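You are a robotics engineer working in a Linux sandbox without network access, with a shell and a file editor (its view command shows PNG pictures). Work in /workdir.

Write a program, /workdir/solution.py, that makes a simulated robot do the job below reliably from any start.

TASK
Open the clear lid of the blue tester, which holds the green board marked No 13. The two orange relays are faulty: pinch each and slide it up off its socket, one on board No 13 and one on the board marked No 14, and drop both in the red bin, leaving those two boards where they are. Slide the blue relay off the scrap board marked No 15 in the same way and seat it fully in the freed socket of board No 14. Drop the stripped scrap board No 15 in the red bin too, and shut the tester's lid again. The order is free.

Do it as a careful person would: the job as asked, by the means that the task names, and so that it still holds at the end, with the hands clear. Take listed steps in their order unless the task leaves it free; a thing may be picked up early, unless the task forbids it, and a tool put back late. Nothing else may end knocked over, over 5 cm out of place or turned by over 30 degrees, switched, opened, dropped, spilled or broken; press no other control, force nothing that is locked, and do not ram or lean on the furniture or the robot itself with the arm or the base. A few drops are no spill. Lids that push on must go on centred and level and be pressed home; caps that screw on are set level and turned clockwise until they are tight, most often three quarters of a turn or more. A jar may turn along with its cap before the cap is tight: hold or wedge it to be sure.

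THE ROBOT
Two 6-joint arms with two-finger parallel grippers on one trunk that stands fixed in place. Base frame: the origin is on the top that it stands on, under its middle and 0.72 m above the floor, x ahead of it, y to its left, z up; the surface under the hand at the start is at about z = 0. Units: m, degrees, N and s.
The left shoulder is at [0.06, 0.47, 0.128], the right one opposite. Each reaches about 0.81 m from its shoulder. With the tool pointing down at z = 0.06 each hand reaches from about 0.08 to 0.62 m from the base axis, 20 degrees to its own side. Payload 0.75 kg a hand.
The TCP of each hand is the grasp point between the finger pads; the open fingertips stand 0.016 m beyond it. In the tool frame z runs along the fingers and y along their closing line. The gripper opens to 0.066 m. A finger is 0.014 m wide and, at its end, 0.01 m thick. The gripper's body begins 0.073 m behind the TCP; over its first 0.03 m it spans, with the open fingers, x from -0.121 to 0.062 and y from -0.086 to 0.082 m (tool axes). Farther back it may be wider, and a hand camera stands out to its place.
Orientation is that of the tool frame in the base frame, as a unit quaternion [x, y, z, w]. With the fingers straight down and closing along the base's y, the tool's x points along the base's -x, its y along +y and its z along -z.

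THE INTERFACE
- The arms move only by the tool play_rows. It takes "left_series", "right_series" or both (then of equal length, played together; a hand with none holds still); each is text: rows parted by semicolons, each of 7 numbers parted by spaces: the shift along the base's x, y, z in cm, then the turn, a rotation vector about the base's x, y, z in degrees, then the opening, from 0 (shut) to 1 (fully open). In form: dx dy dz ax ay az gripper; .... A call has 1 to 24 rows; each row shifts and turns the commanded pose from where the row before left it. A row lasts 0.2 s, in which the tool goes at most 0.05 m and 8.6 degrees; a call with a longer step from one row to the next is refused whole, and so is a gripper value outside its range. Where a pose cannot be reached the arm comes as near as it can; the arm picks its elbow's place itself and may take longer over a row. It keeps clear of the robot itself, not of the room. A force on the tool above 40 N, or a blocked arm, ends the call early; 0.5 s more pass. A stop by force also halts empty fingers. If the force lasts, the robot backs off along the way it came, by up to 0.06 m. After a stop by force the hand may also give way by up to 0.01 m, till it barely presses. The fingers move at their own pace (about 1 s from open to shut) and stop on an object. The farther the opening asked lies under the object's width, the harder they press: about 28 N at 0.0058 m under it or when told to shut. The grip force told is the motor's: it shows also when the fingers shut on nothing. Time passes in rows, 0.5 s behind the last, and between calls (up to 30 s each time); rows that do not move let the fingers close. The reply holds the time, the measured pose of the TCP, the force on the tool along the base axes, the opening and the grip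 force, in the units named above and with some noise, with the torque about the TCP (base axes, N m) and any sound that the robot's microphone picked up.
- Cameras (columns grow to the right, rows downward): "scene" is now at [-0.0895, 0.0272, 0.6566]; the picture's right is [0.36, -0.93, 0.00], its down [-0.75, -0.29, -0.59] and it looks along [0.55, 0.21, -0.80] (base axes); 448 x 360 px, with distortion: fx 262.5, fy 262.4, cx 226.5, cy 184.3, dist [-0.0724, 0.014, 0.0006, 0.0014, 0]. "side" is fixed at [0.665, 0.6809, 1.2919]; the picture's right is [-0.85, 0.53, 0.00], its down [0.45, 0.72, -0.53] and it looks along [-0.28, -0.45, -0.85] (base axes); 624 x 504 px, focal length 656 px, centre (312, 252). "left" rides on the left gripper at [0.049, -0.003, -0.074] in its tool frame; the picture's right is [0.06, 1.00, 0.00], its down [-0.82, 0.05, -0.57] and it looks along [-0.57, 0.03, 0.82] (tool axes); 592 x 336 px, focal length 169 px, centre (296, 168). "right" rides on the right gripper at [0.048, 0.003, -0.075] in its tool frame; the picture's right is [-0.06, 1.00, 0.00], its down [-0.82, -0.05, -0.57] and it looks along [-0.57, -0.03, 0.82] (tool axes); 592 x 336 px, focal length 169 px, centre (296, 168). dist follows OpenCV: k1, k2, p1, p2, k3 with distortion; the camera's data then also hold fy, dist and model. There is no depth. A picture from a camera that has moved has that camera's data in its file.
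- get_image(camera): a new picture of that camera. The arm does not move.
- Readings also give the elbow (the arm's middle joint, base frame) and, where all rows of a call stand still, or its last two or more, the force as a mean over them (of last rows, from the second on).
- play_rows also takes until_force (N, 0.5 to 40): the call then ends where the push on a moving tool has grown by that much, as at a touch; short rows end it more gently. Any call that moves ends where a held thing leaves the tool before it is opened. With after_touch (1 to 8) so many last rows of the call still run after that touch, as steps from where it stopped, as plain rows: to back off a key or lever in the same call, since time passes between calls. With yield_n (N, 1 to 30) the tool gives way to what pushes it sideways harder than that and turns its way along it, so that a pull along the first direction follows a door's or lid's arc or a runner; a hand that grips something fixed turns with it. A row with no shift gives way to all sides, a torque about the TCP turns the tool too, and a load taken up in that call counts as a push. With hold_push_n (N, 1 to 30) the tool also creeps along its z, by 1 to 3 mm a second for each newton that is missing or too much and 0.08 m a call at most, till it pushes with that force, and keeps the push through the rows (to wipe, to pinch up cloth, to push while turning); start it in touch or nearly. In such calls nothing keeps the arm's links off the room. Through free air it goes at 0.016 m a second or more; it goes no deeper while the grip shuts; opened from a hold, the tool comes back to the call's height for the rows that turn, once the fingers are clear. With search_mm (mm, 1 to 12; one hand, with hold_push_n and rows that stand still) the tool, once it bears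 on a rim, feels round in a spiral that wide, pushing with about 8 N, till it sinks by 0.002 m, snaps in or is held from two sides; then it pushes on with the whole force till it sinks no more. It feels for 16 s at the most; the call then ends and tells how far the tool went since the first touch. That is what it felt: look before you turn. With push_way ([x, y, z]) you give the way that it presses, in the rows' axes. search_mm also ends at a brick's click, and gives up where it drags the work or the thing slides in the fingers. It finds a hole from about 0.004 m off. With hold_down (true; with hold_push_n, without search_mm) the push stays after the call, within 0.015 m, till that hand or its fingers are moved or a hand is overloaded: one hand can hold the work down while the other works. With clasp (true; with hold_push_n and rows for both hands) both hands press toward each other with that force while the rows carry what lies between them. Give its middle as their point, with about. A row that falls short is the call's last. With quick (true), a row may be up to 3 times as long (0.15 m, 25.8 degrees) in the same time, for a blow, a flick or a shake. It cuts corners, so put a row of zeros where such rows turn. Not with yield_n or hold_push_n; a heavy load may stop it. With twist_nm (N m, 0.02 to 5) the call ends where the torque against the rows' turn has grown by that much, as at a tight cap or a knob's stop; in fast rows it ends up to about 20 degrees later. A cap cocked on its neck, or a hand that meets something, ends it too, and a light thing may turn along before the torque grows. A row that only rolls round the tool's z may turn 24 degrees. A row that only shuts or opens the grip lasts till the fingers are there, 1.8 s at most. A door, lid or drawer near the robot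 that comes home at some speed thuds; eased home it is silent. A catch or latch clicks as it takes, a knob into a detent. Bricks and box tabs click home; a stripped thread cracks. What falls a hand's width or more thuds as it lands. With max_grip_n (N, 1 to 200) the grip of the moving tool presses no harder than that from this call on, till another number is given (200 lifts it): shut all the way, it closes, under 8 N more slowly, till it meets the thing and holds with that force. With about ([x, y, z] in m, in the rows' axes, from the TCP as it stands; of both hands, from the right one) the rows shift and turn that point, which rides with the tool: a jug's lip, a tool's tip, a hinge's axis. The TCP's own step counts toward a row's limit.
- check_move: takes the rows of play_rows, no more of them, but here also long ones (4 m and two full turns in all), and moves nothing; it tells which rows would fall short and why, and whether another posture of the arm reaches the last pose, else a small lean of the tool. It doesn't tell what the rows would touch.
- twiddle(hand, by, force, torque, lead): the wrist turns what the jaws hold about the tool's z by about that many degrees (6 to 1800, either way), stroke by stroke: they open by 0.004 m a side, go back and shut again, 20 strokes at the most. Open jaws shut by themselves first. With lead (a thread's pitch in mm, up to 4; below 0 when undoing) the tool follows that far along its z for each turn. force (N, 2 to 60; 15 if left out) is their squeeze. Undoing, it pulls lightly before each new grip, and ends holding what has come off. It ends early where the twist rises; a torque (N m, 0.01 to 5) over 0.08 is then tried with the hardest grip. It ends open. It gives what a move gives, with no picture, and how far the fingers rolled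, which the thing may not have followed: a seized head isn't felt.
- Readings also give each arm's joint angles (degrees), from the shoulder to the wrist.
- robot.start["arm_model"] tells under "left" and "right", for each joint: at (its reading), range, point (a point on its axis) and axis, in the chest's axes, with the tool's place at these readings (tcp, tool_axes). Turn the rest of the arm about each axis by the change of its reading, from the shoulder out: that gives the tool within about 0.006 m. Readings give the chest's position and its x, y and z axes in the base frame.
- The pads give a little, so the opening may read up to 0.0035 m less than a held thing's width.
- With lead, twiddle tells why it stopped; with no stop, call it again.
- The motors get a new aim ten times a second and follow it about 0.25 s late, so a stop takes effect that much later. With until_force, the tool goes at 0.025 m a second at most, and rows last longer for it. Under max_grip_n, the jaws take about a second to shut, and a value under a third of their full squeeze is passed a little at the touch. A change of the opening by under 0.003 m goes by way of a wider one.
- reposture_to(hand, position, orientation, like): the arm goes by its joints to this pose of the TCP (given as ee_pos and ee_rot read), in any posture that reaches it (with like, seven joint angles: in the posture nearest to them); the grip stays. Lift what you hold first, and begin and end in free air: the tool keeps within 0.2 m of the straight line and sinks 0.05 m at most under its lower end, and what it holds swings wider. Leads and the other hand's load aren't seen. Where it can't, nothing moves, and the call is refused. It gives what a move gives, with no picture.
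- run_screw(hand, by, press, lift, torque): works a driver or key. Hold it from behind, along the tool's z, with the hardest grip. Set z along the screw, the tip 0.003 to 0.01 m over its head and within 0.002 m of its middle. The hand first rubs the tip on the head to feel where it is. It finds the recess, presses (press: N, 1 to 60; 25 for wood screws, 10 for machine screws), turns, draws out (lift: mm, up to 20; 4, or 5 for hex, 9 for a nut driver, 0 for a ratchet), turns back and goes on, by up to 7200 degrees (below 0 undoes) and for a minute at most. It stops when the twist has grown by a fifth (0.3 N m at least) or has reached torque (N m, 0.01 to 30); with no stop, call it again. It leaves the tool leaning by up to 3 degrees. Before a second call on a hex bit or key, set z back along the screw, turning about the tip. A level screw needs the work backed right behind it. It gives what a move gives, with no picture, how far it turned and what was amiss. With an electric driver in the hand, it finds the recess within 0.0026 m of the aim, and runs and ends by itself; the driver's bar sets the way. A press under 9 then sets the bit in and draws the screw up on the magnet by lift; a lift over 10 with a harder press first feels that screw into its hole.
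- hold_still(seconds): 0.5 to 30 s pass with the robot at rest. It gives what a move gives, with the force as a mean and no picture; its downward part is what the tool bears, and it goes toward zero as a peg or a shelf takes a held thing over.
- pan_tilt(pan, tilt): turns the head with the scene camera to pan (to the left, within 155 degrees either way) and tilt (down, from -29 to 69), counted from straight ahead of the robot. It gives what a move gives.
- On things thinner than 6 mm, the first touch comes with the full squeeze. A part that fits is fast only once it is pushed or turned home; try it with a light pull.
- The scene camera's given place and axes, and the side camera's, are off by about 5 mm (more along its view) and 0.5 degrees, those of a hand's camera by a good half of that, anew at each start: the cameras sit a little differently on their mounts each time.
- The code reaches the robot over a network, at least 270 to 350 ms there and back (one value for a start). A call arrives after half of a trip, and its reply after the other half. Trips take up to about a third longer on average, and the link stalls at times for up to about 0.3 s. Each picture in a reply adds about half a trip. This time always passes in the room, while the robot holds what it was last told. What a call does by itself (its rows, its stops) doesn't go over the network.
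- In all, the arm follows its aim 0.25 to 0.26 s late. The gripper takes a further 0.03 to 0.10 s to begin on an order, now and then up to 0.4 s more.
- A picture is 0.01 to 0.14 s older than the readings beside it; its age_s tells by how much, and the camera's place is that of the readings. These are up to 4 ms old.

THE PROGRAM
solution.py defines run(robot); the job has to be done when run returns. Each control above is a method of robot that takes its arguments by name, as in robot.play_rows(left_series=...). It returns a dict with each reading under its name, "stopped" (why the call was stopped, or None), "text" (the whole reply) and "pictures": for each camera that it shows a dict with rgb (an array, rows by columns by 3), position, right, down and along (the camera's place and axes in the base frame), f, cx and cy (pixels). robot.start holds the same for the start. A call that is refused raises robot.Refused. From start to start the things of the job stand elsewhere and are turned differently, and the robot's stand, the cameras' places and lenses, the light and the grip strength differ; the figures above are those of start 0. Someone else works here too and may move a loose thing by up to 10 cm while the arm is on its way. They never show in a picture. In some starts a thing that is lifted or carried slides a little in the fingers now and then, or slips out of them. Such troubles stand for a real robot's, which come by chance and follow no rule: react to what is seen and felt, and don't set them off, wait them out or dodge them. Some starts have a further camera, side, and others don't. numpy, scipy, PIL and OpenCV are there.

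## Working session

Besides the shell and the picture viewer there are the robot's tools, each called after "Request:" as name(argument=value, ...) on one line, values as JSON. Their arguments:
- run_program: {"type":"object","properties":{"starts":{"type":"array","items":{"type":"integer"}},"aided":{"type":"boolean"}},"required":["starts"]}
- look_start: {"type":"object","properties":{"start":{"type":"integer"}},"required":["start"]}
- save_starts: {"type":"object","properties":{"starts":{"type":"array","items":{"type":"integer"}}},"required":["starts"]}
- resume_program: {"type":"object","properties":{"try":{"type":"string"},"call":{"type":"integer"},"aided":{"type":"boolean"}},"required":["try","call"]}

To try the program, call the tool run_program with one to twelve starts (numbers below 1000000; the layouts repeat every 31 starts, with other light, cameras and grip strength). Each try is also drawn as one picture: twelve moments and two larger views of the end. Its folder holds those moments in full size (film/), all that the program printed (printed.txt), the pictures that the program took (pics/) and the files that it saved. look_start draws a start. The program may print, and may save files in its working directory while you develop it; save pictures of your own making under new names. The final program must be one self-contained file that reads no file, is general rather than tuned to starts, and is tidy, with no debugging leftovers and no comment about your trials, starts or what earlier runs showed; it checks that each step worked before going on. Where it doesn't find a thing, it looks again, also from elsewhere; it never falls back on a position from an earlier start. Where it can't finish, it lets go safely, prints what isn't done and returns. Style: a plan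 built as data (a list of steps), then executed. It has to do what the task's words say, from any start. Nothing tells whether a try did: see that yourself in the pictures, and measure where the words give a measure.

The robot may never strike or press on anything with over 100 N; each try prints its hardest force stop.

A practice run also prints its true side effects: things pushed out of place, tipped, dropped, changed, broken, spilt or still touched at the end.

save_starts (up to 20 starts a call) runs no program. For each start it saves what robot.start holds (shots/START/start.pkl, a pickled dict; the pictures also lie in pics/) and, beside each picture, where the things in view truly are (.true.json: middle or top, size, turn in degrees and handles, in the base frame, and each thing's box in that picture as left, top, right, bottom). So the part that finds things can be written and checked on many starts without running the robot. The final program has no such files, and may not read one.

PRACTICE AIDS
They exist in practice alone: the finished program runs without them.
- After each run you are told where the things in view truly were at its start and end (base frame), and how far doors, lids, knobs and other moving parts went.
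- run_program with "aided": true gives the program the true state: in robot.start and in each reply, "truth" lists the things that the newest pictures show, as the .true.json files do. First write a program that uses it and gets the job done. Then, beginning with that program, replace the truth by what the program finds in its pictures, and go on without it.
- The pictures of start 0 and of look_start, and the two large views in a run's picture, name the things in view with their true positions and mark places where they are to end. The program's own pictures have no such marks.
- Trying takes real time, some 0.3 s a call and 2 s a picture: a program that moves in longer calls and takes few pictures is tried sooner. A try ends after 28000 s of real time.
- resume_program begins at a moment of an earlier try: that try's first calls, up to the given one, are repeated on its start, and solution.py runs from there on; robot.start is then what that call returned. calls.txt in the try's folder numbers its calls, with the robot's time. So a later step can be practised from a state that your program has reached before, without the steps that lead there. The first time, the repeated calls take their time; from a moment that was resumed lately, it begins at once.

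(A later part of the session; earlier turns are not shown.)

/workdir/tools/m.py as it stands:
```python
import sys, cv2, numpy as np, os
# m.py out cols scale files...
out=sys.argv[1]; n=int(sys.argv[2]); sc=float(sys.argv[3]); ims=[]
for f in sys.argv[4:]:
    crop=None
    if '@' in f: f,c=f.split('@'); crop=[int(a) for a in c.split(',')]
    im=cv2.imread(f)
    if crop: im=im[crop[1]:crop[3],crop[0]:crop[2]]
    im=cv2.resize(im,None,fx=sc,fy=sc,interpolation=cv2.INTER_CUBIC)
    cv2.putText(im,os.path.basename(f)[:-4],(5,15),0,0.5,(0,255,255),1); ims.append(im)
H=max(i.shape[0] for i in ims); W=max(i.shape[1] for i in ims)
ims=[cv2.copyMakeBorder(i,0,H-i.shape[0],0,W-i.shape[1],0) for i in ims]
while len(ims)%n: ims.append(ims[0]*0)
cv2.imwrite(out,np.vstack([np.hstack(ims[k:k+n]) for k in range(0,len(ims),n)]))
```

View /workdir/view/a.png

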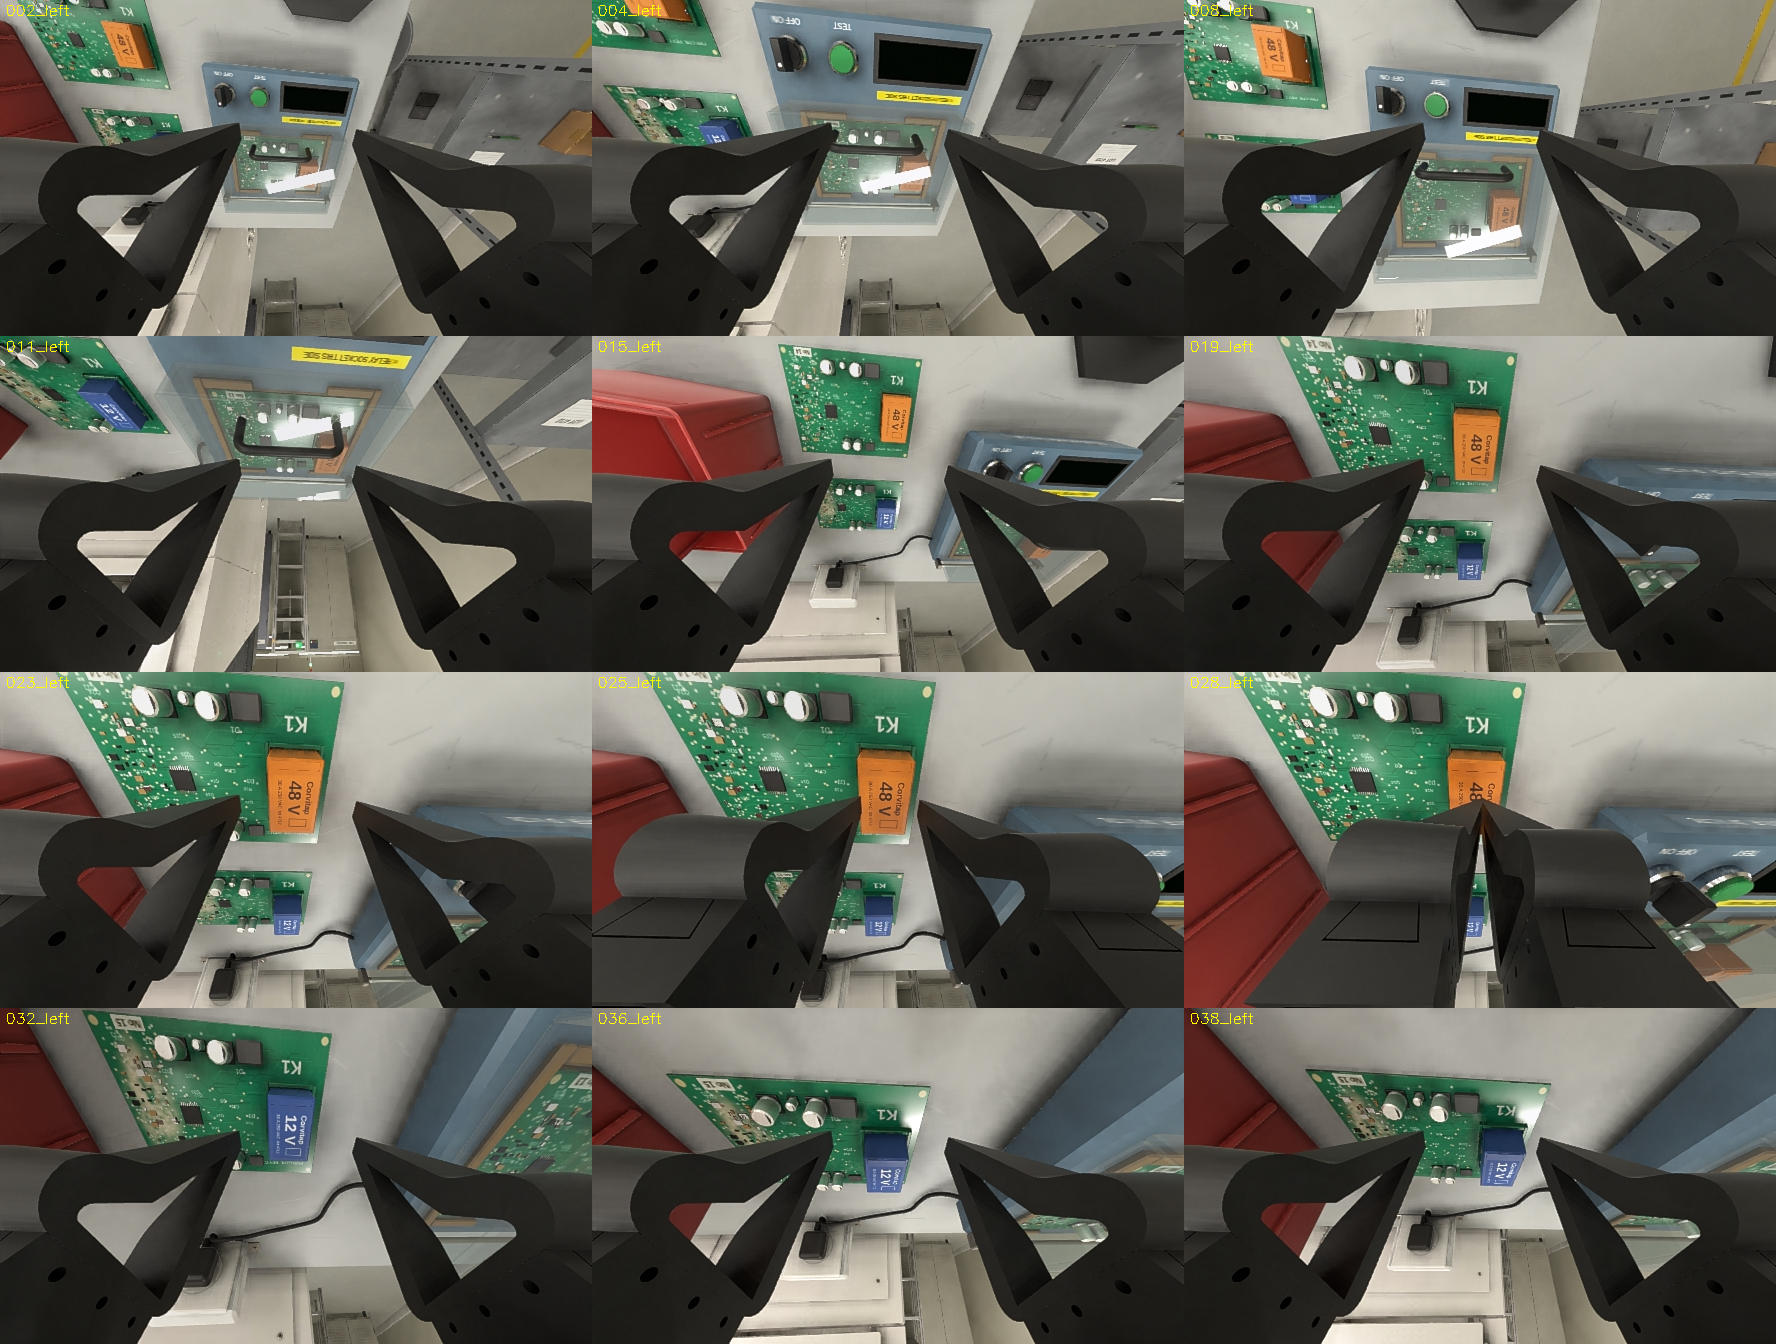

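View /workdir/view/b.png

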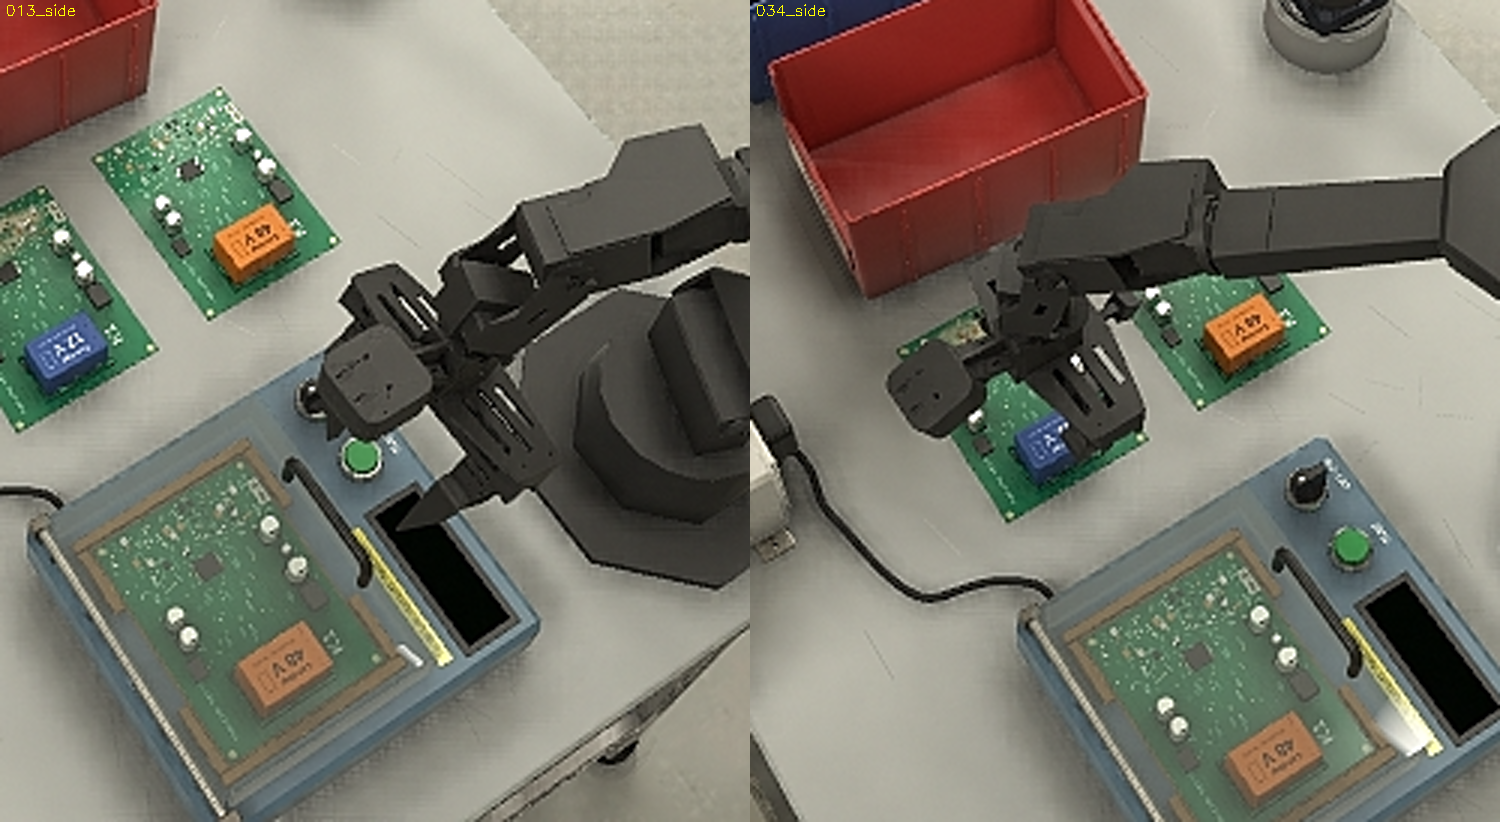

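```bash
cd /workdir; P=runs/003_start0/pics; python3 tools/m.py view/a.png 2 3 $P/023_left.png@60,0,380,190 $P/036_left.png@60,30,380,220  $P/019_left.png@60,0,380,190 $P/032_left.png@60,0,380,190; python3 - <<'E'
import pickle
L=pickle.load(open('runs/003_start0/log.pkl','rb'))
seen={}
for r in L:
    for t in r['truth']: seen[(t['name'],str(t.get('centre',t.get('top'))))]=t
for k,t in sorted(seen.items()): print(t)
E
```

```text
{'name': 'antistatic brush', 'centre': [0.27, -0.5, 0.018], 'size': [0.032, 0.09, 0.036], 'yaw': -90.0, 'tilt': 0, 'foot_top_z': [0.0, 0.036]}
{'name': 'board tester', 'centre': [0.355, 0.42, 0.035], 'size': [0.23, 0.25, 0.07], 'yaw': -90.0, 'tilt': 0, 'foot_top_z': [0.0, 0.07]}
{'name': 'board tester cord', 'centre': [0.513, 0.198, 0.009], 'corners': [[0.554, 0.107, 0.009], [0.445, 0.304, 0.02], [0.445, 0.304, 0.02], [0.546, 0.1, 0.018]], 'top_z': 0.02}
{'name': 'board tester plug', 'centre': [0.558, 0.1, 0.046], 'size': [0.036, 0.04, 0.043], 'yaw': -90.0, 'tilt': 89, 'foot_top_z': [0.026, 0.067]}
{'name': 'circuit board', 'centre': [0.22, 0.15, 0.01], 'size': [0.158, 0.118, 0.02], 'yaw': -90.0, 'tilt': 0, 'foot_top_z': [0.0, 0.02]}
{'name': 'circuit board', 'centre': [0.38, 0.15, 0.01], 'size': [0.158, 0.118, 0.02], 'yaw': -90.0, 'tilt': 0, 'foot_top_z': [0.0, 0.02]}
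{'name': 'circuit board', 'centre': [0.39, 0.42, 0.062], 'size': [0.158, 0.118, 0.02], 'yaw': -90.0, 'tilt': 0, 'foot_top_z': [0.052, 0.072]}
{'name': 'circuit board', 'centre': [0.435, -0.66, 0.064], 'size': [0.158, 0.118, 0.02], 'yaw': -90.0, 'tilt': 91, 'foot_top_z': [0.005, 0.123]}
{'name': 'deionised water bottle', 'centre': [0.43, -0.47, 0.122], 'size': [0.076, 0.076, 0.243], 'yaw': -90.0, 'tilt': 0, 'foot_top_z': [0.0, 0.243]}
{'name': 'lid', 'centre': [0.43, -0.47, 0.236], 'size': [0.035, 0.035, 0.022], 'yaw': -90.0, 'tilt': 0, 'foot_top_z': [0.225, 0.247]}
{'name': 'reject bin', 'centre': [0.317, -0.035, 0.063], 'size': [0.15, 0.235, 0.125], 'yaw': 85.0, 'tilt': 0, 'foot_top_z': [0.0, 0.125], 'handles': [[0.431, -0.045, 0.065]]}
{'name': 'relay', 'centre': [0.222, 0.202, 0.017], 'size': [0.032, 0.05, 0.03], 'yaw': -90.0, 'tilt': 0, 'foot_top_z': [0.002, 0.032]}
{'name': 'relay', 'centre': [0.382, 0.202, 0.017], 'size': [0.032, 0.05, 0.03], 'yaw': -90.0, 'tilt': 0, 'foot_top_z': [0.002, 0.032]}
{'name': 'relay', 'centre': [0.392, 0.472, 0.069], 'size': [0.032, 0.05, 0.03], 'yaw': -90.0, 'tilt': 0, 'foot_top_z': [0.054, 0.084]}
{'name': 'relay socket of board No 14', 'top': [0.222, 0.202, 0.002], 'size': [0.034, 0.052], 'yaw': -90.0}
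{'name': 'spare gripper jaw', 'centre': [0.26, -0.41, 0.006], 'size': [0.024, 0.12, 0.012], 'yaw': -90.0, 'tilt': 0, 'foot_top_z': [0.0, 0.012]}
{'name': 'tester lid', 'centre': [0.386, 0.42, 0.089], 'handles': [[0.327, 0.42, 0.132]], 'moves': 'turns', 'axis': [0.0, 1.0, 0.0], 'pivot': [0.471, 0.42, 0.064], 'now': -0.0, 'shut_open': [0.0, 85.0]}
{'name': 'tester power switch', 'centre': [0.267, 0.335, 0.071], 'handles': [[0.267, 0.335, 0.078]], 'moves': 'turns', 'axis': [0.0, 0.0, -1.0], 'pivot': [0.267, 0.335, 0.052], 'now': 0.0, 'shut_open': [0.0, 90.0]}
{'name': 'tester start button', 'centre': [0.267, 0.385, 0.061], 'handles': [[0.267, 0.385, 0.065]], 'moves': 'slides', 'axis': [0.0, 0.0, -1.0], 'now': -0.0, 'shut_open': [0.0, 0.004]}
```

View /workdir/view/a.png

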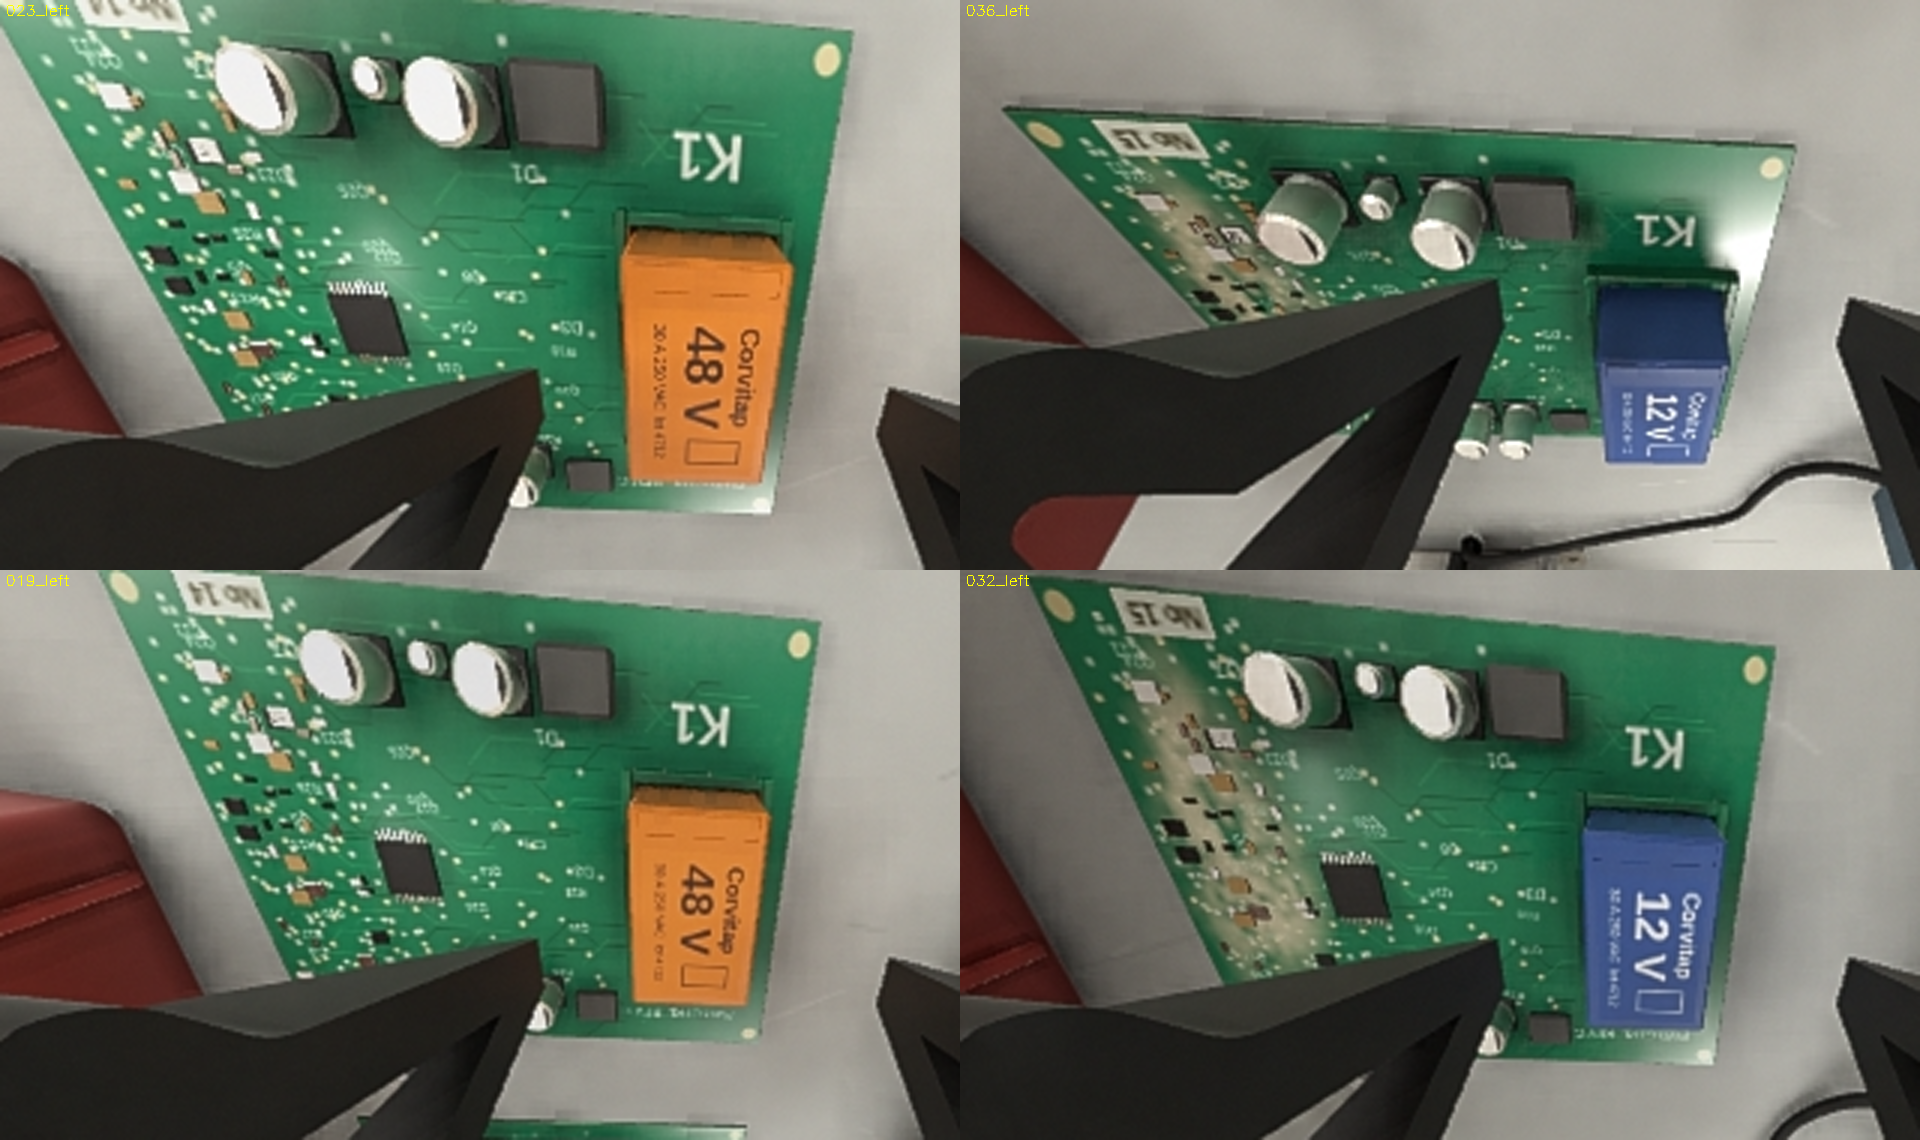

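```bash
cd /workdir; cat > explib.py <<'E'
import numpy as np, pickle
from scipy.spatial.transform import Rotation as Rot
np.set_printoptions(precision=4, suppress=True, linewidth=200)
DOWN = Rot.from_quat([0,1,0,0])
def ori(lean=0, yaw=0, spin=0):
    return Rot.from_euler('z', yaw, degrees=True)*Rot.from_euler('y', lean, degrees=True)*Rot.from_euler('z', spin, degrees=True)*DOWN
class Arm:
    def __init__(s, robot):
        s.robot=robot; r=robot.start; s.r=r
        s.p=np.array(r['left_ee_pos']); s.R=Rot.from_quat(r['left_ee_rot']); s.g=1.0; s.log=[]
    def path(s, poses, g=None, still=0, step=0.03, quiet=False, **kw):
        if g is not None: s.g=g
        rows=[]
        for p,R in poses:
            d=np.array(p)-s.p; w=(R*s.R.inv()).as_rotvec(degrees=True)
            n=int(max(1,np.ceil(np.linalg.norm(d)/step),np.ceil(np.linalg.norm(w)/7)))
            rows+=[' '.join(f'{v:.4f}' for v in [*(d/n*100),*(w/n),s.g])]*n
            s.p=np.array(p,float); s.R=R
        rows+=[f'0 0 0 0 0 0 {s.g}']*still
        for k in range(0,len(rows),24):
            r=s.r=s.robot.play_rows(left_series='; '.join(rows[k:k+24]), **kw)
        if not quiet:
            extra=[l for l in r['text'].split('\n') if not l.startswith(('left_','right_','chest','head','time','left joints'))]
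            print(r['time'],'cmd',s.p,'err',(np.array(r['left_ee_pos'])-s.p)*1000,(Rot.from_quat(r['left_ee_rot'])*s.R.inv()).as_rotvec(degrees=True).round(1),'F',r['left_ft_force'],'op',r['left_opening'],r['left_grasp_force'],r['stopped'],extra)
        return r
    def go(s,p,R=None,**kw): return s.path([(p,s.R if R is None else R)],**kw)
    def grip(s,g,**kw): s.g=g; return s.path([],still=2,**kw)
    def pic(s,*cams,tag=''):
        for c in cams:
            r=s.robot.get_image(camera=c); r['read']={k:v for k,v in s.r.items() if k!='pictures'}; r['tag']=tag; s.log.append(r)
        return r
    def truth(s,*names):
        for t in s.log[-1]['truth']:
            if t['name'] in names: print('     ',t['name'],t.get('centre'),t.get('yaw'),t.get('tilt'),t.get('now',''))
    def save(s): pickle.dump(s.log,open('log.pkl','wb'))
E
cat > body.py <<'E'
def run(robot):
    a=Arm(robot)
    a.go([0.222,0.202,0.2],ori()); a.go([0.222,0.202,0.06]); a.pic('left')
    a.go([0.224,0.200,0.025],step=0.01); a.pic('left')
    a.grip(0); a.pic('left'); a.truth('relay','circuit board')
    for z in (0.035,0.045,0.06,0.1):
        a.go([0.224,0.200,z],step=0.003); a.pic('left'); a.truth('relay','circuit board')
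    a.go([0.224,0.2,0.2]); a.pic('left'); a.go([0.317,-0.035,0.19],ori(-20,-60)); a.pic('left','scene'); a.grip(1); a.pic('left','scene'); a.truth('relay')
    a.go([0.222,0.202,0.2],ori()); 
    for p,l in (([0.222,0.202,0.10],0),([0.222,0.202,0.04],0),([0.222,0.202,0.04],15),([0.19,0.202,0.05],-25),([0.22,0.15,0.07],15),([0.24,0.15,0.06],25),([0.25,0.12,0.07],0)):
        a.go(p,ori(l)); a.pic('left')
    a.go([0.382,0.202,0.08],ori()); a.pic('left'); a.go([0.384,0.200,0.025],step=0.01); a.pic('left'); a.grip(0); a.pic('left')
    a.go([0.384,0.2,0.06],step=0.003); a.pic('left'); a.truth('relay','circuit board')
    a.go([0.224,0.2,0.06]); a.pic('left'); a.go([0.224,0.2,0.035],step=0.005); a.pic('left'); a.truth('relay','circuit board')
    a.go([0.224,0.2,0.015],step=0.002,until_force=8); a.pic('left'); a.truth('relay','circuit board')
    a.grip(1); a.pic('left'); a.truth('relay','circuit board')
    a.go([0.224,0.2,0.1]); a.pic('left','side'); a.truth('relay','circuit board')
    a.save()
E
cat explib.py body.py > solution.py
```

```text
(no output)
```

Request:
run_program(starts=[0], aided=true)

```text
start 0: the program ran to its end; ended at 69 s after 57 calls; force stops 0; side effects: none; picture: runs/004_start0/film.png
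truly, at the start (base frame, m): tester lid middle [0.386, 0.42, 0.089], turned to -0.0 degrees (shut 0.0, open 85.0); relay middle [0.392, 0.472, 0.069], turned -90.0 degrees; reject bin middle [0.317, -0.035, 0.063], turned 85.0 degrees; relay middle [0.222, 0.202, 0.017], turned -90.0 degrees; relay middle [0.382, 0.202, 0.017], turned -90.0 degrees; relay socket of board No 14 top [0.222, 0.202, 0.002], turned -90.0 degrees; circuit board middle [0.38, 0.15, 0.01], turned -90.0 degrees; lid middle [0.43, -0.47, 0.236], turned -90.0 degrees; deionised water bottle middle [0.43, -0.47, 0.122], turned -90.0 degrees; antistatic brush middle [0.27, -0.5, 0.018], turned -90.0 degrees; tester power switch middle [0.267, 0.335, 0.071], turned to 0.0 degrees (shut 0.0, open 90.0); tester start button middle [0.267, 0.385, 0.061], slid to -0.0 (shut 0.0, open 0.004); spare gripper jaw middle [0.26, -0.41, 0.006], turned -90.0 degrees; circuit board middle [0.435, -0.66, 0.064], turned -90.0 degrees; circuit board middle [0.39, 0.42, 0.062], turned -90.0 degrees; stock bin middle [0.315, -0.245, 0.063], turned -90.0 degrees
truly, at the end (base frame, m): tester lid middle [0.386, 0.42, 0.089], turned to -0.0 degrees (shut 0.0, open 85.0); relay middle [0.392, 0.472, 0.069], turned -90.0 degrees; reject bin middle [0.317, -0.035, 0.063], turned 85.0 degrees; relay middle [0.329, -0.03, 0.02], turned -14.0 degrees; relay middle [0.224, 0.203, 0.023], turned -90.0 degrees; relay socket of board No 14 top [0.22, 0.209, 0.002], turned -90.0 degrees; circuit board middle [0.376, 0.156, 0.01], turned -89.0 degrees; circuit board middle [0.218, 0.157, 0.01], turned -90.0 degrees; tester power switch middle [0.267, 0.335, 0.071], turned to 0.0 degrees (shut 0.0, open 90.0); lid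 middle [0.43, -0.47, 0.236], turned -90.0 degrees; tester start button middle [0.267, 0.385, 0.061], slid to -0.0 (shut 0.0, open 0.004); board tester middle [0.355, 0.42, 0.035], turned -90.0 degrees; deionised water bottle middle [0.43, -0.47, 0.122], turned -90.0 degrees; circuit board middle [0.39, 0.42, 0.062], turned -90.0 degrees; board tester cord middle [0.513, 0.198, 0.009]; antistatic brush middle [0.27, -0.5, 0.018], turned -90.0 degrees
truly, parts that move: tester lid turns from 0 (shut) to 85 (open) degrees: -0 at the start, -0 to -0 on the way, -0 at the end; tester power switch turns from 0 (shut) to 90 (open) degrees: 0 at the start, 0 to 0 on the way, 0 at the end; tester start button slides from 0 (shut) to 4 (open) mm: -0 at the start, -0 to -0 on the way, -0 at the end
7, -3.0, 5.8] op 0.066 0.2 None []
52.3 cmd [0.384 0.2   0.025] err [-2.6  1.7 -0.1] [-0.2 -0.1  0.2] F [-2.8, 2.1, 3.9] op 0.031 28.2 None []
56.1 cmd [0.384 0.2   0.06 ] err [ -7.1   4.9 -17.2] [1.1 1.7 0.1] F [0.4, -1.3, -8.7] op 0.031 27.8 None []
      relay [0.392, 0.472, 0.069] -90.0 0 
      relay [0.329, -0.03, 0.02] -14.0 90 
      relay [0.377, 0.207, 0.036] -89.0 4 
      circuit board [0.376, 0.156, 0.01] -89.0 0 
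      circuit board [0.218, 0.157, 0.01] -90.0 0 
      circuit board [0.39, 0.42, 0.062] -90.0 0 
58.6 cmd [0.224 0.2   0.06 ] err [-1.3  4.8 -5.1] [1.  0.6 0. ] F [6.7, -9.7, -2.3] op 0.031 27.8 None []
61.0 cmd [0.224 0.2   0.035] err [-2.6  2.4  3. ] [-0.1 -0.3  0. ] F [2.1, -1.3, 6.3] op 0.031 28.3 None []
      relay [0.392, 0.472, 0.069] -90.0 0 
      relay [0.329, -0.03, 0.02] -14.0 90 
      relay [0.224, 0.204, 0.031] -90.0 2 
      circuit board [0.376, 0.156, 0.01] -89.0 0 
      circuit board [0.218, 0.157, 0.01] -90.0 0 
      circuit board [0.39, 0.42, 0.062] -90.0 0 
63.9 cmd [0.224 0.2   0.015] err [-2.2  1.4 15.2] [-0.3 -0.5  0. ] F [-0.5, -1.1, -1.0] op 0.031 28.0 stopped in row 8 (left hand): the force on the tool changed by as much as was asked; the commanded pose now lies on the row's line, as far along as the tool got ["stopped in row 8 (left hand): the force on the tool changed by as much as was asked; the commanded pose now lies on the row's line, as far along as the tool got"]
      relay [0.392, 0.472, 0.069] -90.0 0 
      relay [0.329, -0.03, 0.02] -14.0 90 
      relay [0.224, 0.203, 0.023] -90.0 2 
      circuit board [0.376, 0.156, 0.01] -89.0 0 
      circuit board [0.218, 0.157, 0.01] -90.0 0 
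      circuit board [0.39, 0.42, 0.062] -90.0 0 
66.0 cmd [0.224 0.2   0.015] err [-3.4  3.2 15.2] [ 0.2 -0.1  0. ] F [-3.1, 4.3, -1.7] op 0.0663 0.0 None []
      relay [0.392, 0.472, 0.069] -90.0 0 
      relay [0.329, -0.03, 0.02] -14.0 90 
      relay [0.224, 0.203, 0.023] -90.0 0 
      circuit board [0.376, 0.156, 0.01] -89.0 0 
      circuit board [0.218, 0.157, 0.01] -90.0 0 
      circuit board [0.39, 0.42, 0.062] -90.0 0 
68.0 cmd [0.224 0.2   0.1  ] err [-4.1  3.4  4.2] [1.4 0.7 0. ] F [-1.1, -0.6, -8.5] op 0.0663 0.0 None []
      relay [0.392, 0.472, 0.069] -90.0 0 
      relay [0.329, -0.03, 0.02] -14.0 90 
      relay [0.224, 0.203, 0.023] -90.0 0 
      circuit board [0.376, 0.156, 0.01] -89.0 0 
      circuit board [0.218, 0.157, 0.01] -90.0 0 
      circuit board [0.39, 0.42, 0.062] -90.0 0
```

```bash
cd /workdir; head -58 runs/004_start0/printed.txt | cut -c1-200; P=runs/004_start0/pics; ls $P/*_left.png | wc -l;  python3 tools/m.py view/a.png 3 1 $(ls $P/*_left.png | sed -n '2,5p;8,9p;11,19p')
```

```text
2.3 cmd [0.222 0.202 0.2  ] err [0.4 3.5 3.8] [-0.1 -0.5  0.1] F [1.0, -0.2, 6.0] op 0.0657 0.0 None []
4.1 cmd [0.222 0.202 0.06 ] err [-1.8  1.8  4.4] [-0.1 -0.5  0.1] F [1.3, -0.7, 5.1] op 0.0657 0.0 None []
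6.3 cmd [0.224 0.2   0.025] err [-1.6  1.3  3.7] [-0.1 -0.5  0.2] F [-0.4, -1.4, 6.0] op 0.0657 0.1 None []
8.6 cmd [0.224 0.2   0.025] err [-1.8  1.8  2.8] [-0.2 -0.5  0.2] F [-2.0, 5.0, 3.2] op 0.0311 27.9 None []
      relay [0.392, 0.472, 0.069] -90.0 0 
      relay [0.222, 0.204, 0.017] -90.0 1 
      relay [0.382, 0.202, 0.017] -90.0 0 
      circuit board [0.38, 0.15, 0.01] -90.0 0 
      circuit board [0.22, 0.151, 0.01] -90.0 0 
      circuit board [0.39, 0.42, 0.062] -90.0 0 
10.7 cmd [0.224 0.2   0.035] err [-3.9  5.5 -5.9] [1.1 0.3 0.2] F [-2.0, 2.3, -6.6] op 0.0311 27.9 None []
      relay [0.392, 0.472, 0.069] -90.0 0 
      relay [0.22, 0.208, 0.018] -90.0 3 
      relay [0.382, 0.202, 0.017] -90.0 0 
      circuit board [0.38, 0.15, 0.01] -90.0 0 
      circuit board [0.218, 0.155, 0.01] -90.0 0 
      circuit board [0.39, 0.42, 0.062] -90.0 0 
12.8 cmd [0.224 0.2   0.045] err [-4.8  6.6 -9.6] [1.7 0.7 0.2] F [0.6, -0.5, -9.3] op 0.0311 27.7 None []
      relay [0.392, 0.472, 0.069] -90.0 0 
      relay [0.219, 0.209, 0.025] -90.0 3 
      relay [0.382, 0.202, 0.017] -90.0 0 
      circuit board [0.38, 0.15, 0.01] -90.0 0 
      circuit board [0.218, 0.157, 0.01] -90.0 0 
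      circuit board [0.39, 0.42, 0.062] -90.0 0 
15.0 cmd [0.224 0.2   0.06 ] err [-4.8  6.1 -9.6] [1.6 0.6 0.1] F [0.3, 0.3, -8.0] op 0.0311 27.7 None []
      relay [0.392, 0.472, 0.069] -90.0 0 
      relay [0.22, 0.209, 0.04] -90.0 3 
      relay [0.382, 0.202, 0.017] -90.0 0 
      circuit board [0.38, 0.15, 0.01] -90.0 0 
      circuit board [0.218, 0.157, 0.01] -90.0 0 
      circuit board [0.39, 0.42, 0.062] -90.0 0 
19.1 cmd [0.224 0.2   0.1  ] err [ -3.6   4.  -11. ] [1.7 0.7 0.2] F [-0.7, 0.1, -9.4] op 0.0311 28.3 None []
      relay [0.392, 0.472, 0.069] -90.0 0 
      relay [0.222, 0.208, 0.079] -89.0 3 
      relay [0.382, 0.202, 0.017] -90.0 0 
      circuit board [0.38, 0.15, 0.01] -90.0 0 
      circuit board [0.218, 0.157, 0.01] -90.0 0 
      circuit board [0.39, 0.42, 0.062] -90.0 0 
21.2 cmd [0.224 0.2   0.2  ] err [ -2.7   1.8 -11.2] [1.6 0.7 0.1] F [1.7, -1.0, -8.0] op 0.0311 27.5 None []
24.4 cmd [ 0.317 -0.035  0.19 ] err [-3.3  5.2 -6.5] [0.6 0.7 0.2] F [-7.6, 16.3, -7.4] op 0.0311 28.5 None []
26.9 cmd [ 0.317 -0.035  0.19 ] err [-3.2  3.3 -6.4] [ 0.4  0.7 -0.1] F [-2.4, 3.0, 1.8] op 0.066 0.1 None []
      relay [0.392, 0.472, 0.069] -90.0 0 
      relay [0.329, -0.03, 0.02] -14.0 90 
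      relay [0.382, 0.202, 0.017] -90.0 0 
      relay [0.285, -0.217, 0.019] -100.0 0 
      relay [0.365, -0.219, 0.019] -84.0 0 
      relay [0.29, -0.271, 0.019] -92.0 0 
      relay [0.37, -0.273, 0.019] -76.0 0 
30.5 cmd [0.222 0.202 0.2  ] err [-0.1 -2.3 -4.7] [ 0.8  0.1 -0.7] F [5.8, -9.6, 1.6] op 0.066 0.0 None []
32.1 cmd [0.222 0.202 0.1  ] err [-1.5  1.9  4.7] [-0.2 -0.5 -0.3] F [0.6, -1.1, 5.3] op 0.066 0.1 None []
34.0 cmd [0.222 0.202 0.04 ] err [-1.9  2.3  5.3] [-0.2 -0.5 -0.2] F [1.5, -1.4, 6.4] op 0.066 0.0 None []
36.1 cmd [0.222 0.202 0.04 ] err [-3.9  3.6  0.8] [ 0.1 -0.5  0.1] F [-7.2, 7.4, 0.4] op 0.066 0.0 None []
38.6 cmd [0.19  0.202 0.05 ] err [-2.7  2.2 -3.2] [0.7 0.2 0. ] F [1.6, -11.0, -5.3] op 0.066 0.1 None []
41.1 cmd [0.22 0.15 0.07] err [-2.6  4.7 -0.4] [ 0.  -0.7  0. ] F [-5.9, 8.6, -0.7] op 0.066 0.0 None []
42.8 cmd [0.24 0.15 0.06] err [-3.7  4.1 -0.1] [ 0.  -0.6  0.2] F [-8.4, 8.6, -1.1] op 0.066 0.1 None []
44.9 cmd [0.25 0.12 0.07] err [ -3.2   3.  -11.4] [1.6 1.  0.3] F [7.5, -13.5, -1.4] op 0.066 0.1 None []
47.4 cmd [0.382 0.202 0.08 ] err [-5.9  2.5 -2. ] [-0.2  0.2  0.1] F [-10.1, 7.7, -1.4] op 0.066 0.0 None []
49.9 cmd [0.384 0.2   0.025] err [-2.5  1.2  2. ] [-0.3 -0.1  0.2] F [1.7, -3.0, 5.8] op 0.066 0.2 None []
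27
```

View /workdir/view/a.png

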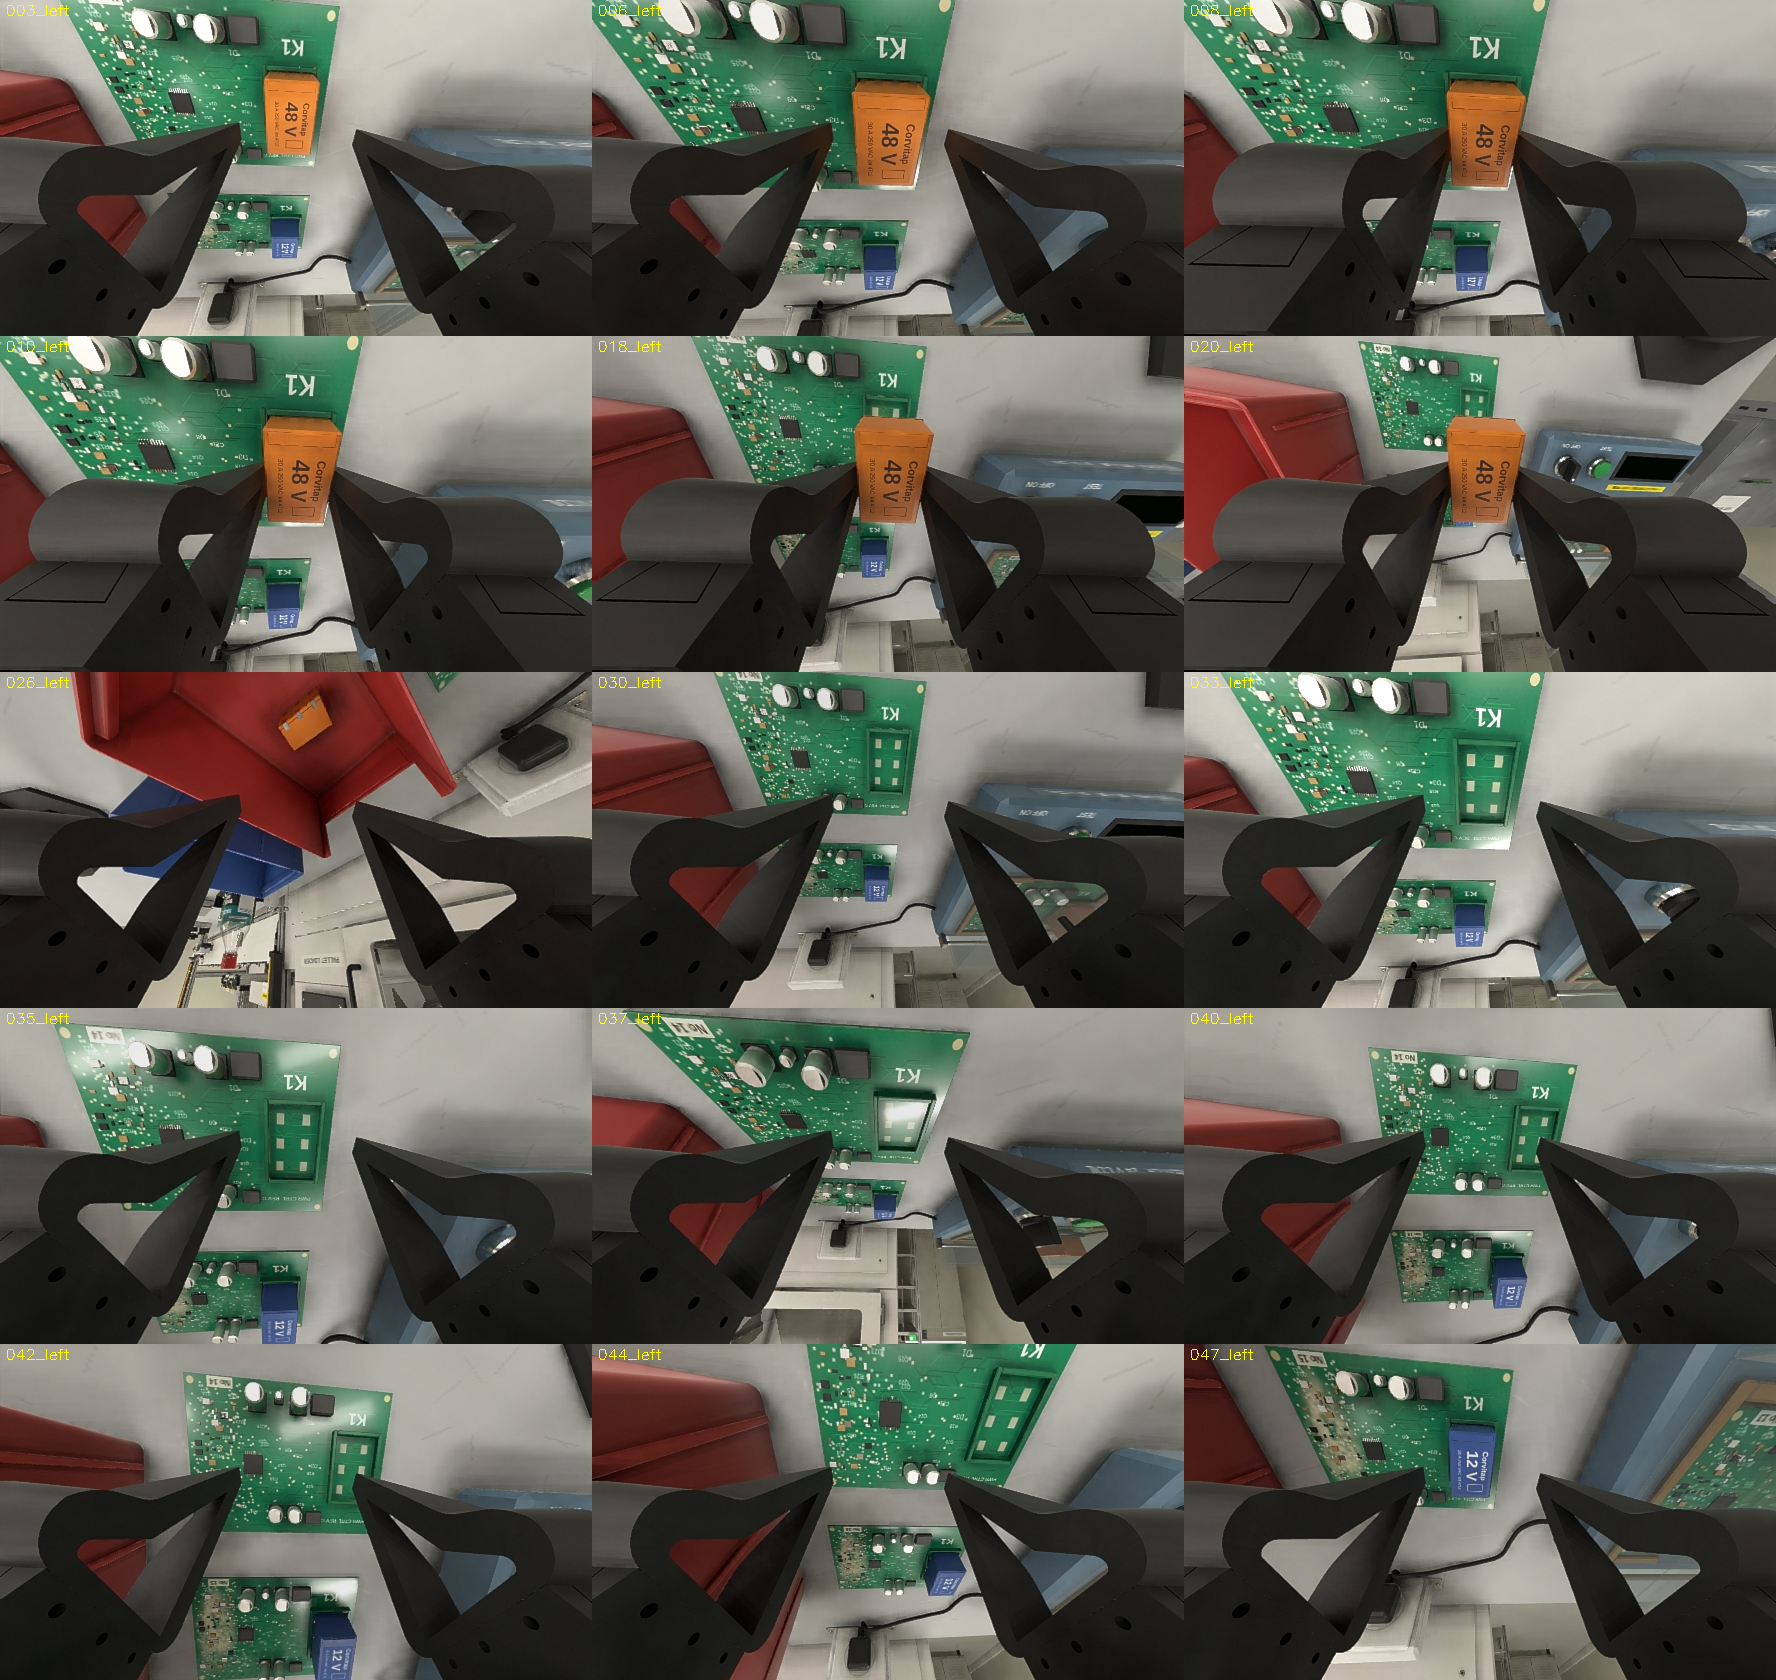

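```bash
cd /workdir; P=runs/004_start0/pics; python3 tools/m.py view/a.png 2 4 $P/042_left.png@170,10,410,200 $P/040_left.png@170,20,410,210; cat $P/042_left.json
```

```text
{"position": [0.2223, 0.1515, 0.1478], "right": [-0.0595, 0.9979, 0.0248], "down": [0.9813, 0.0539, 0.1844], "along": [0.1826, 0.0353, -0.9826], "f": 169.2, "cx": 296.0, "cy": 168.0, "age_s": 0.027}
```

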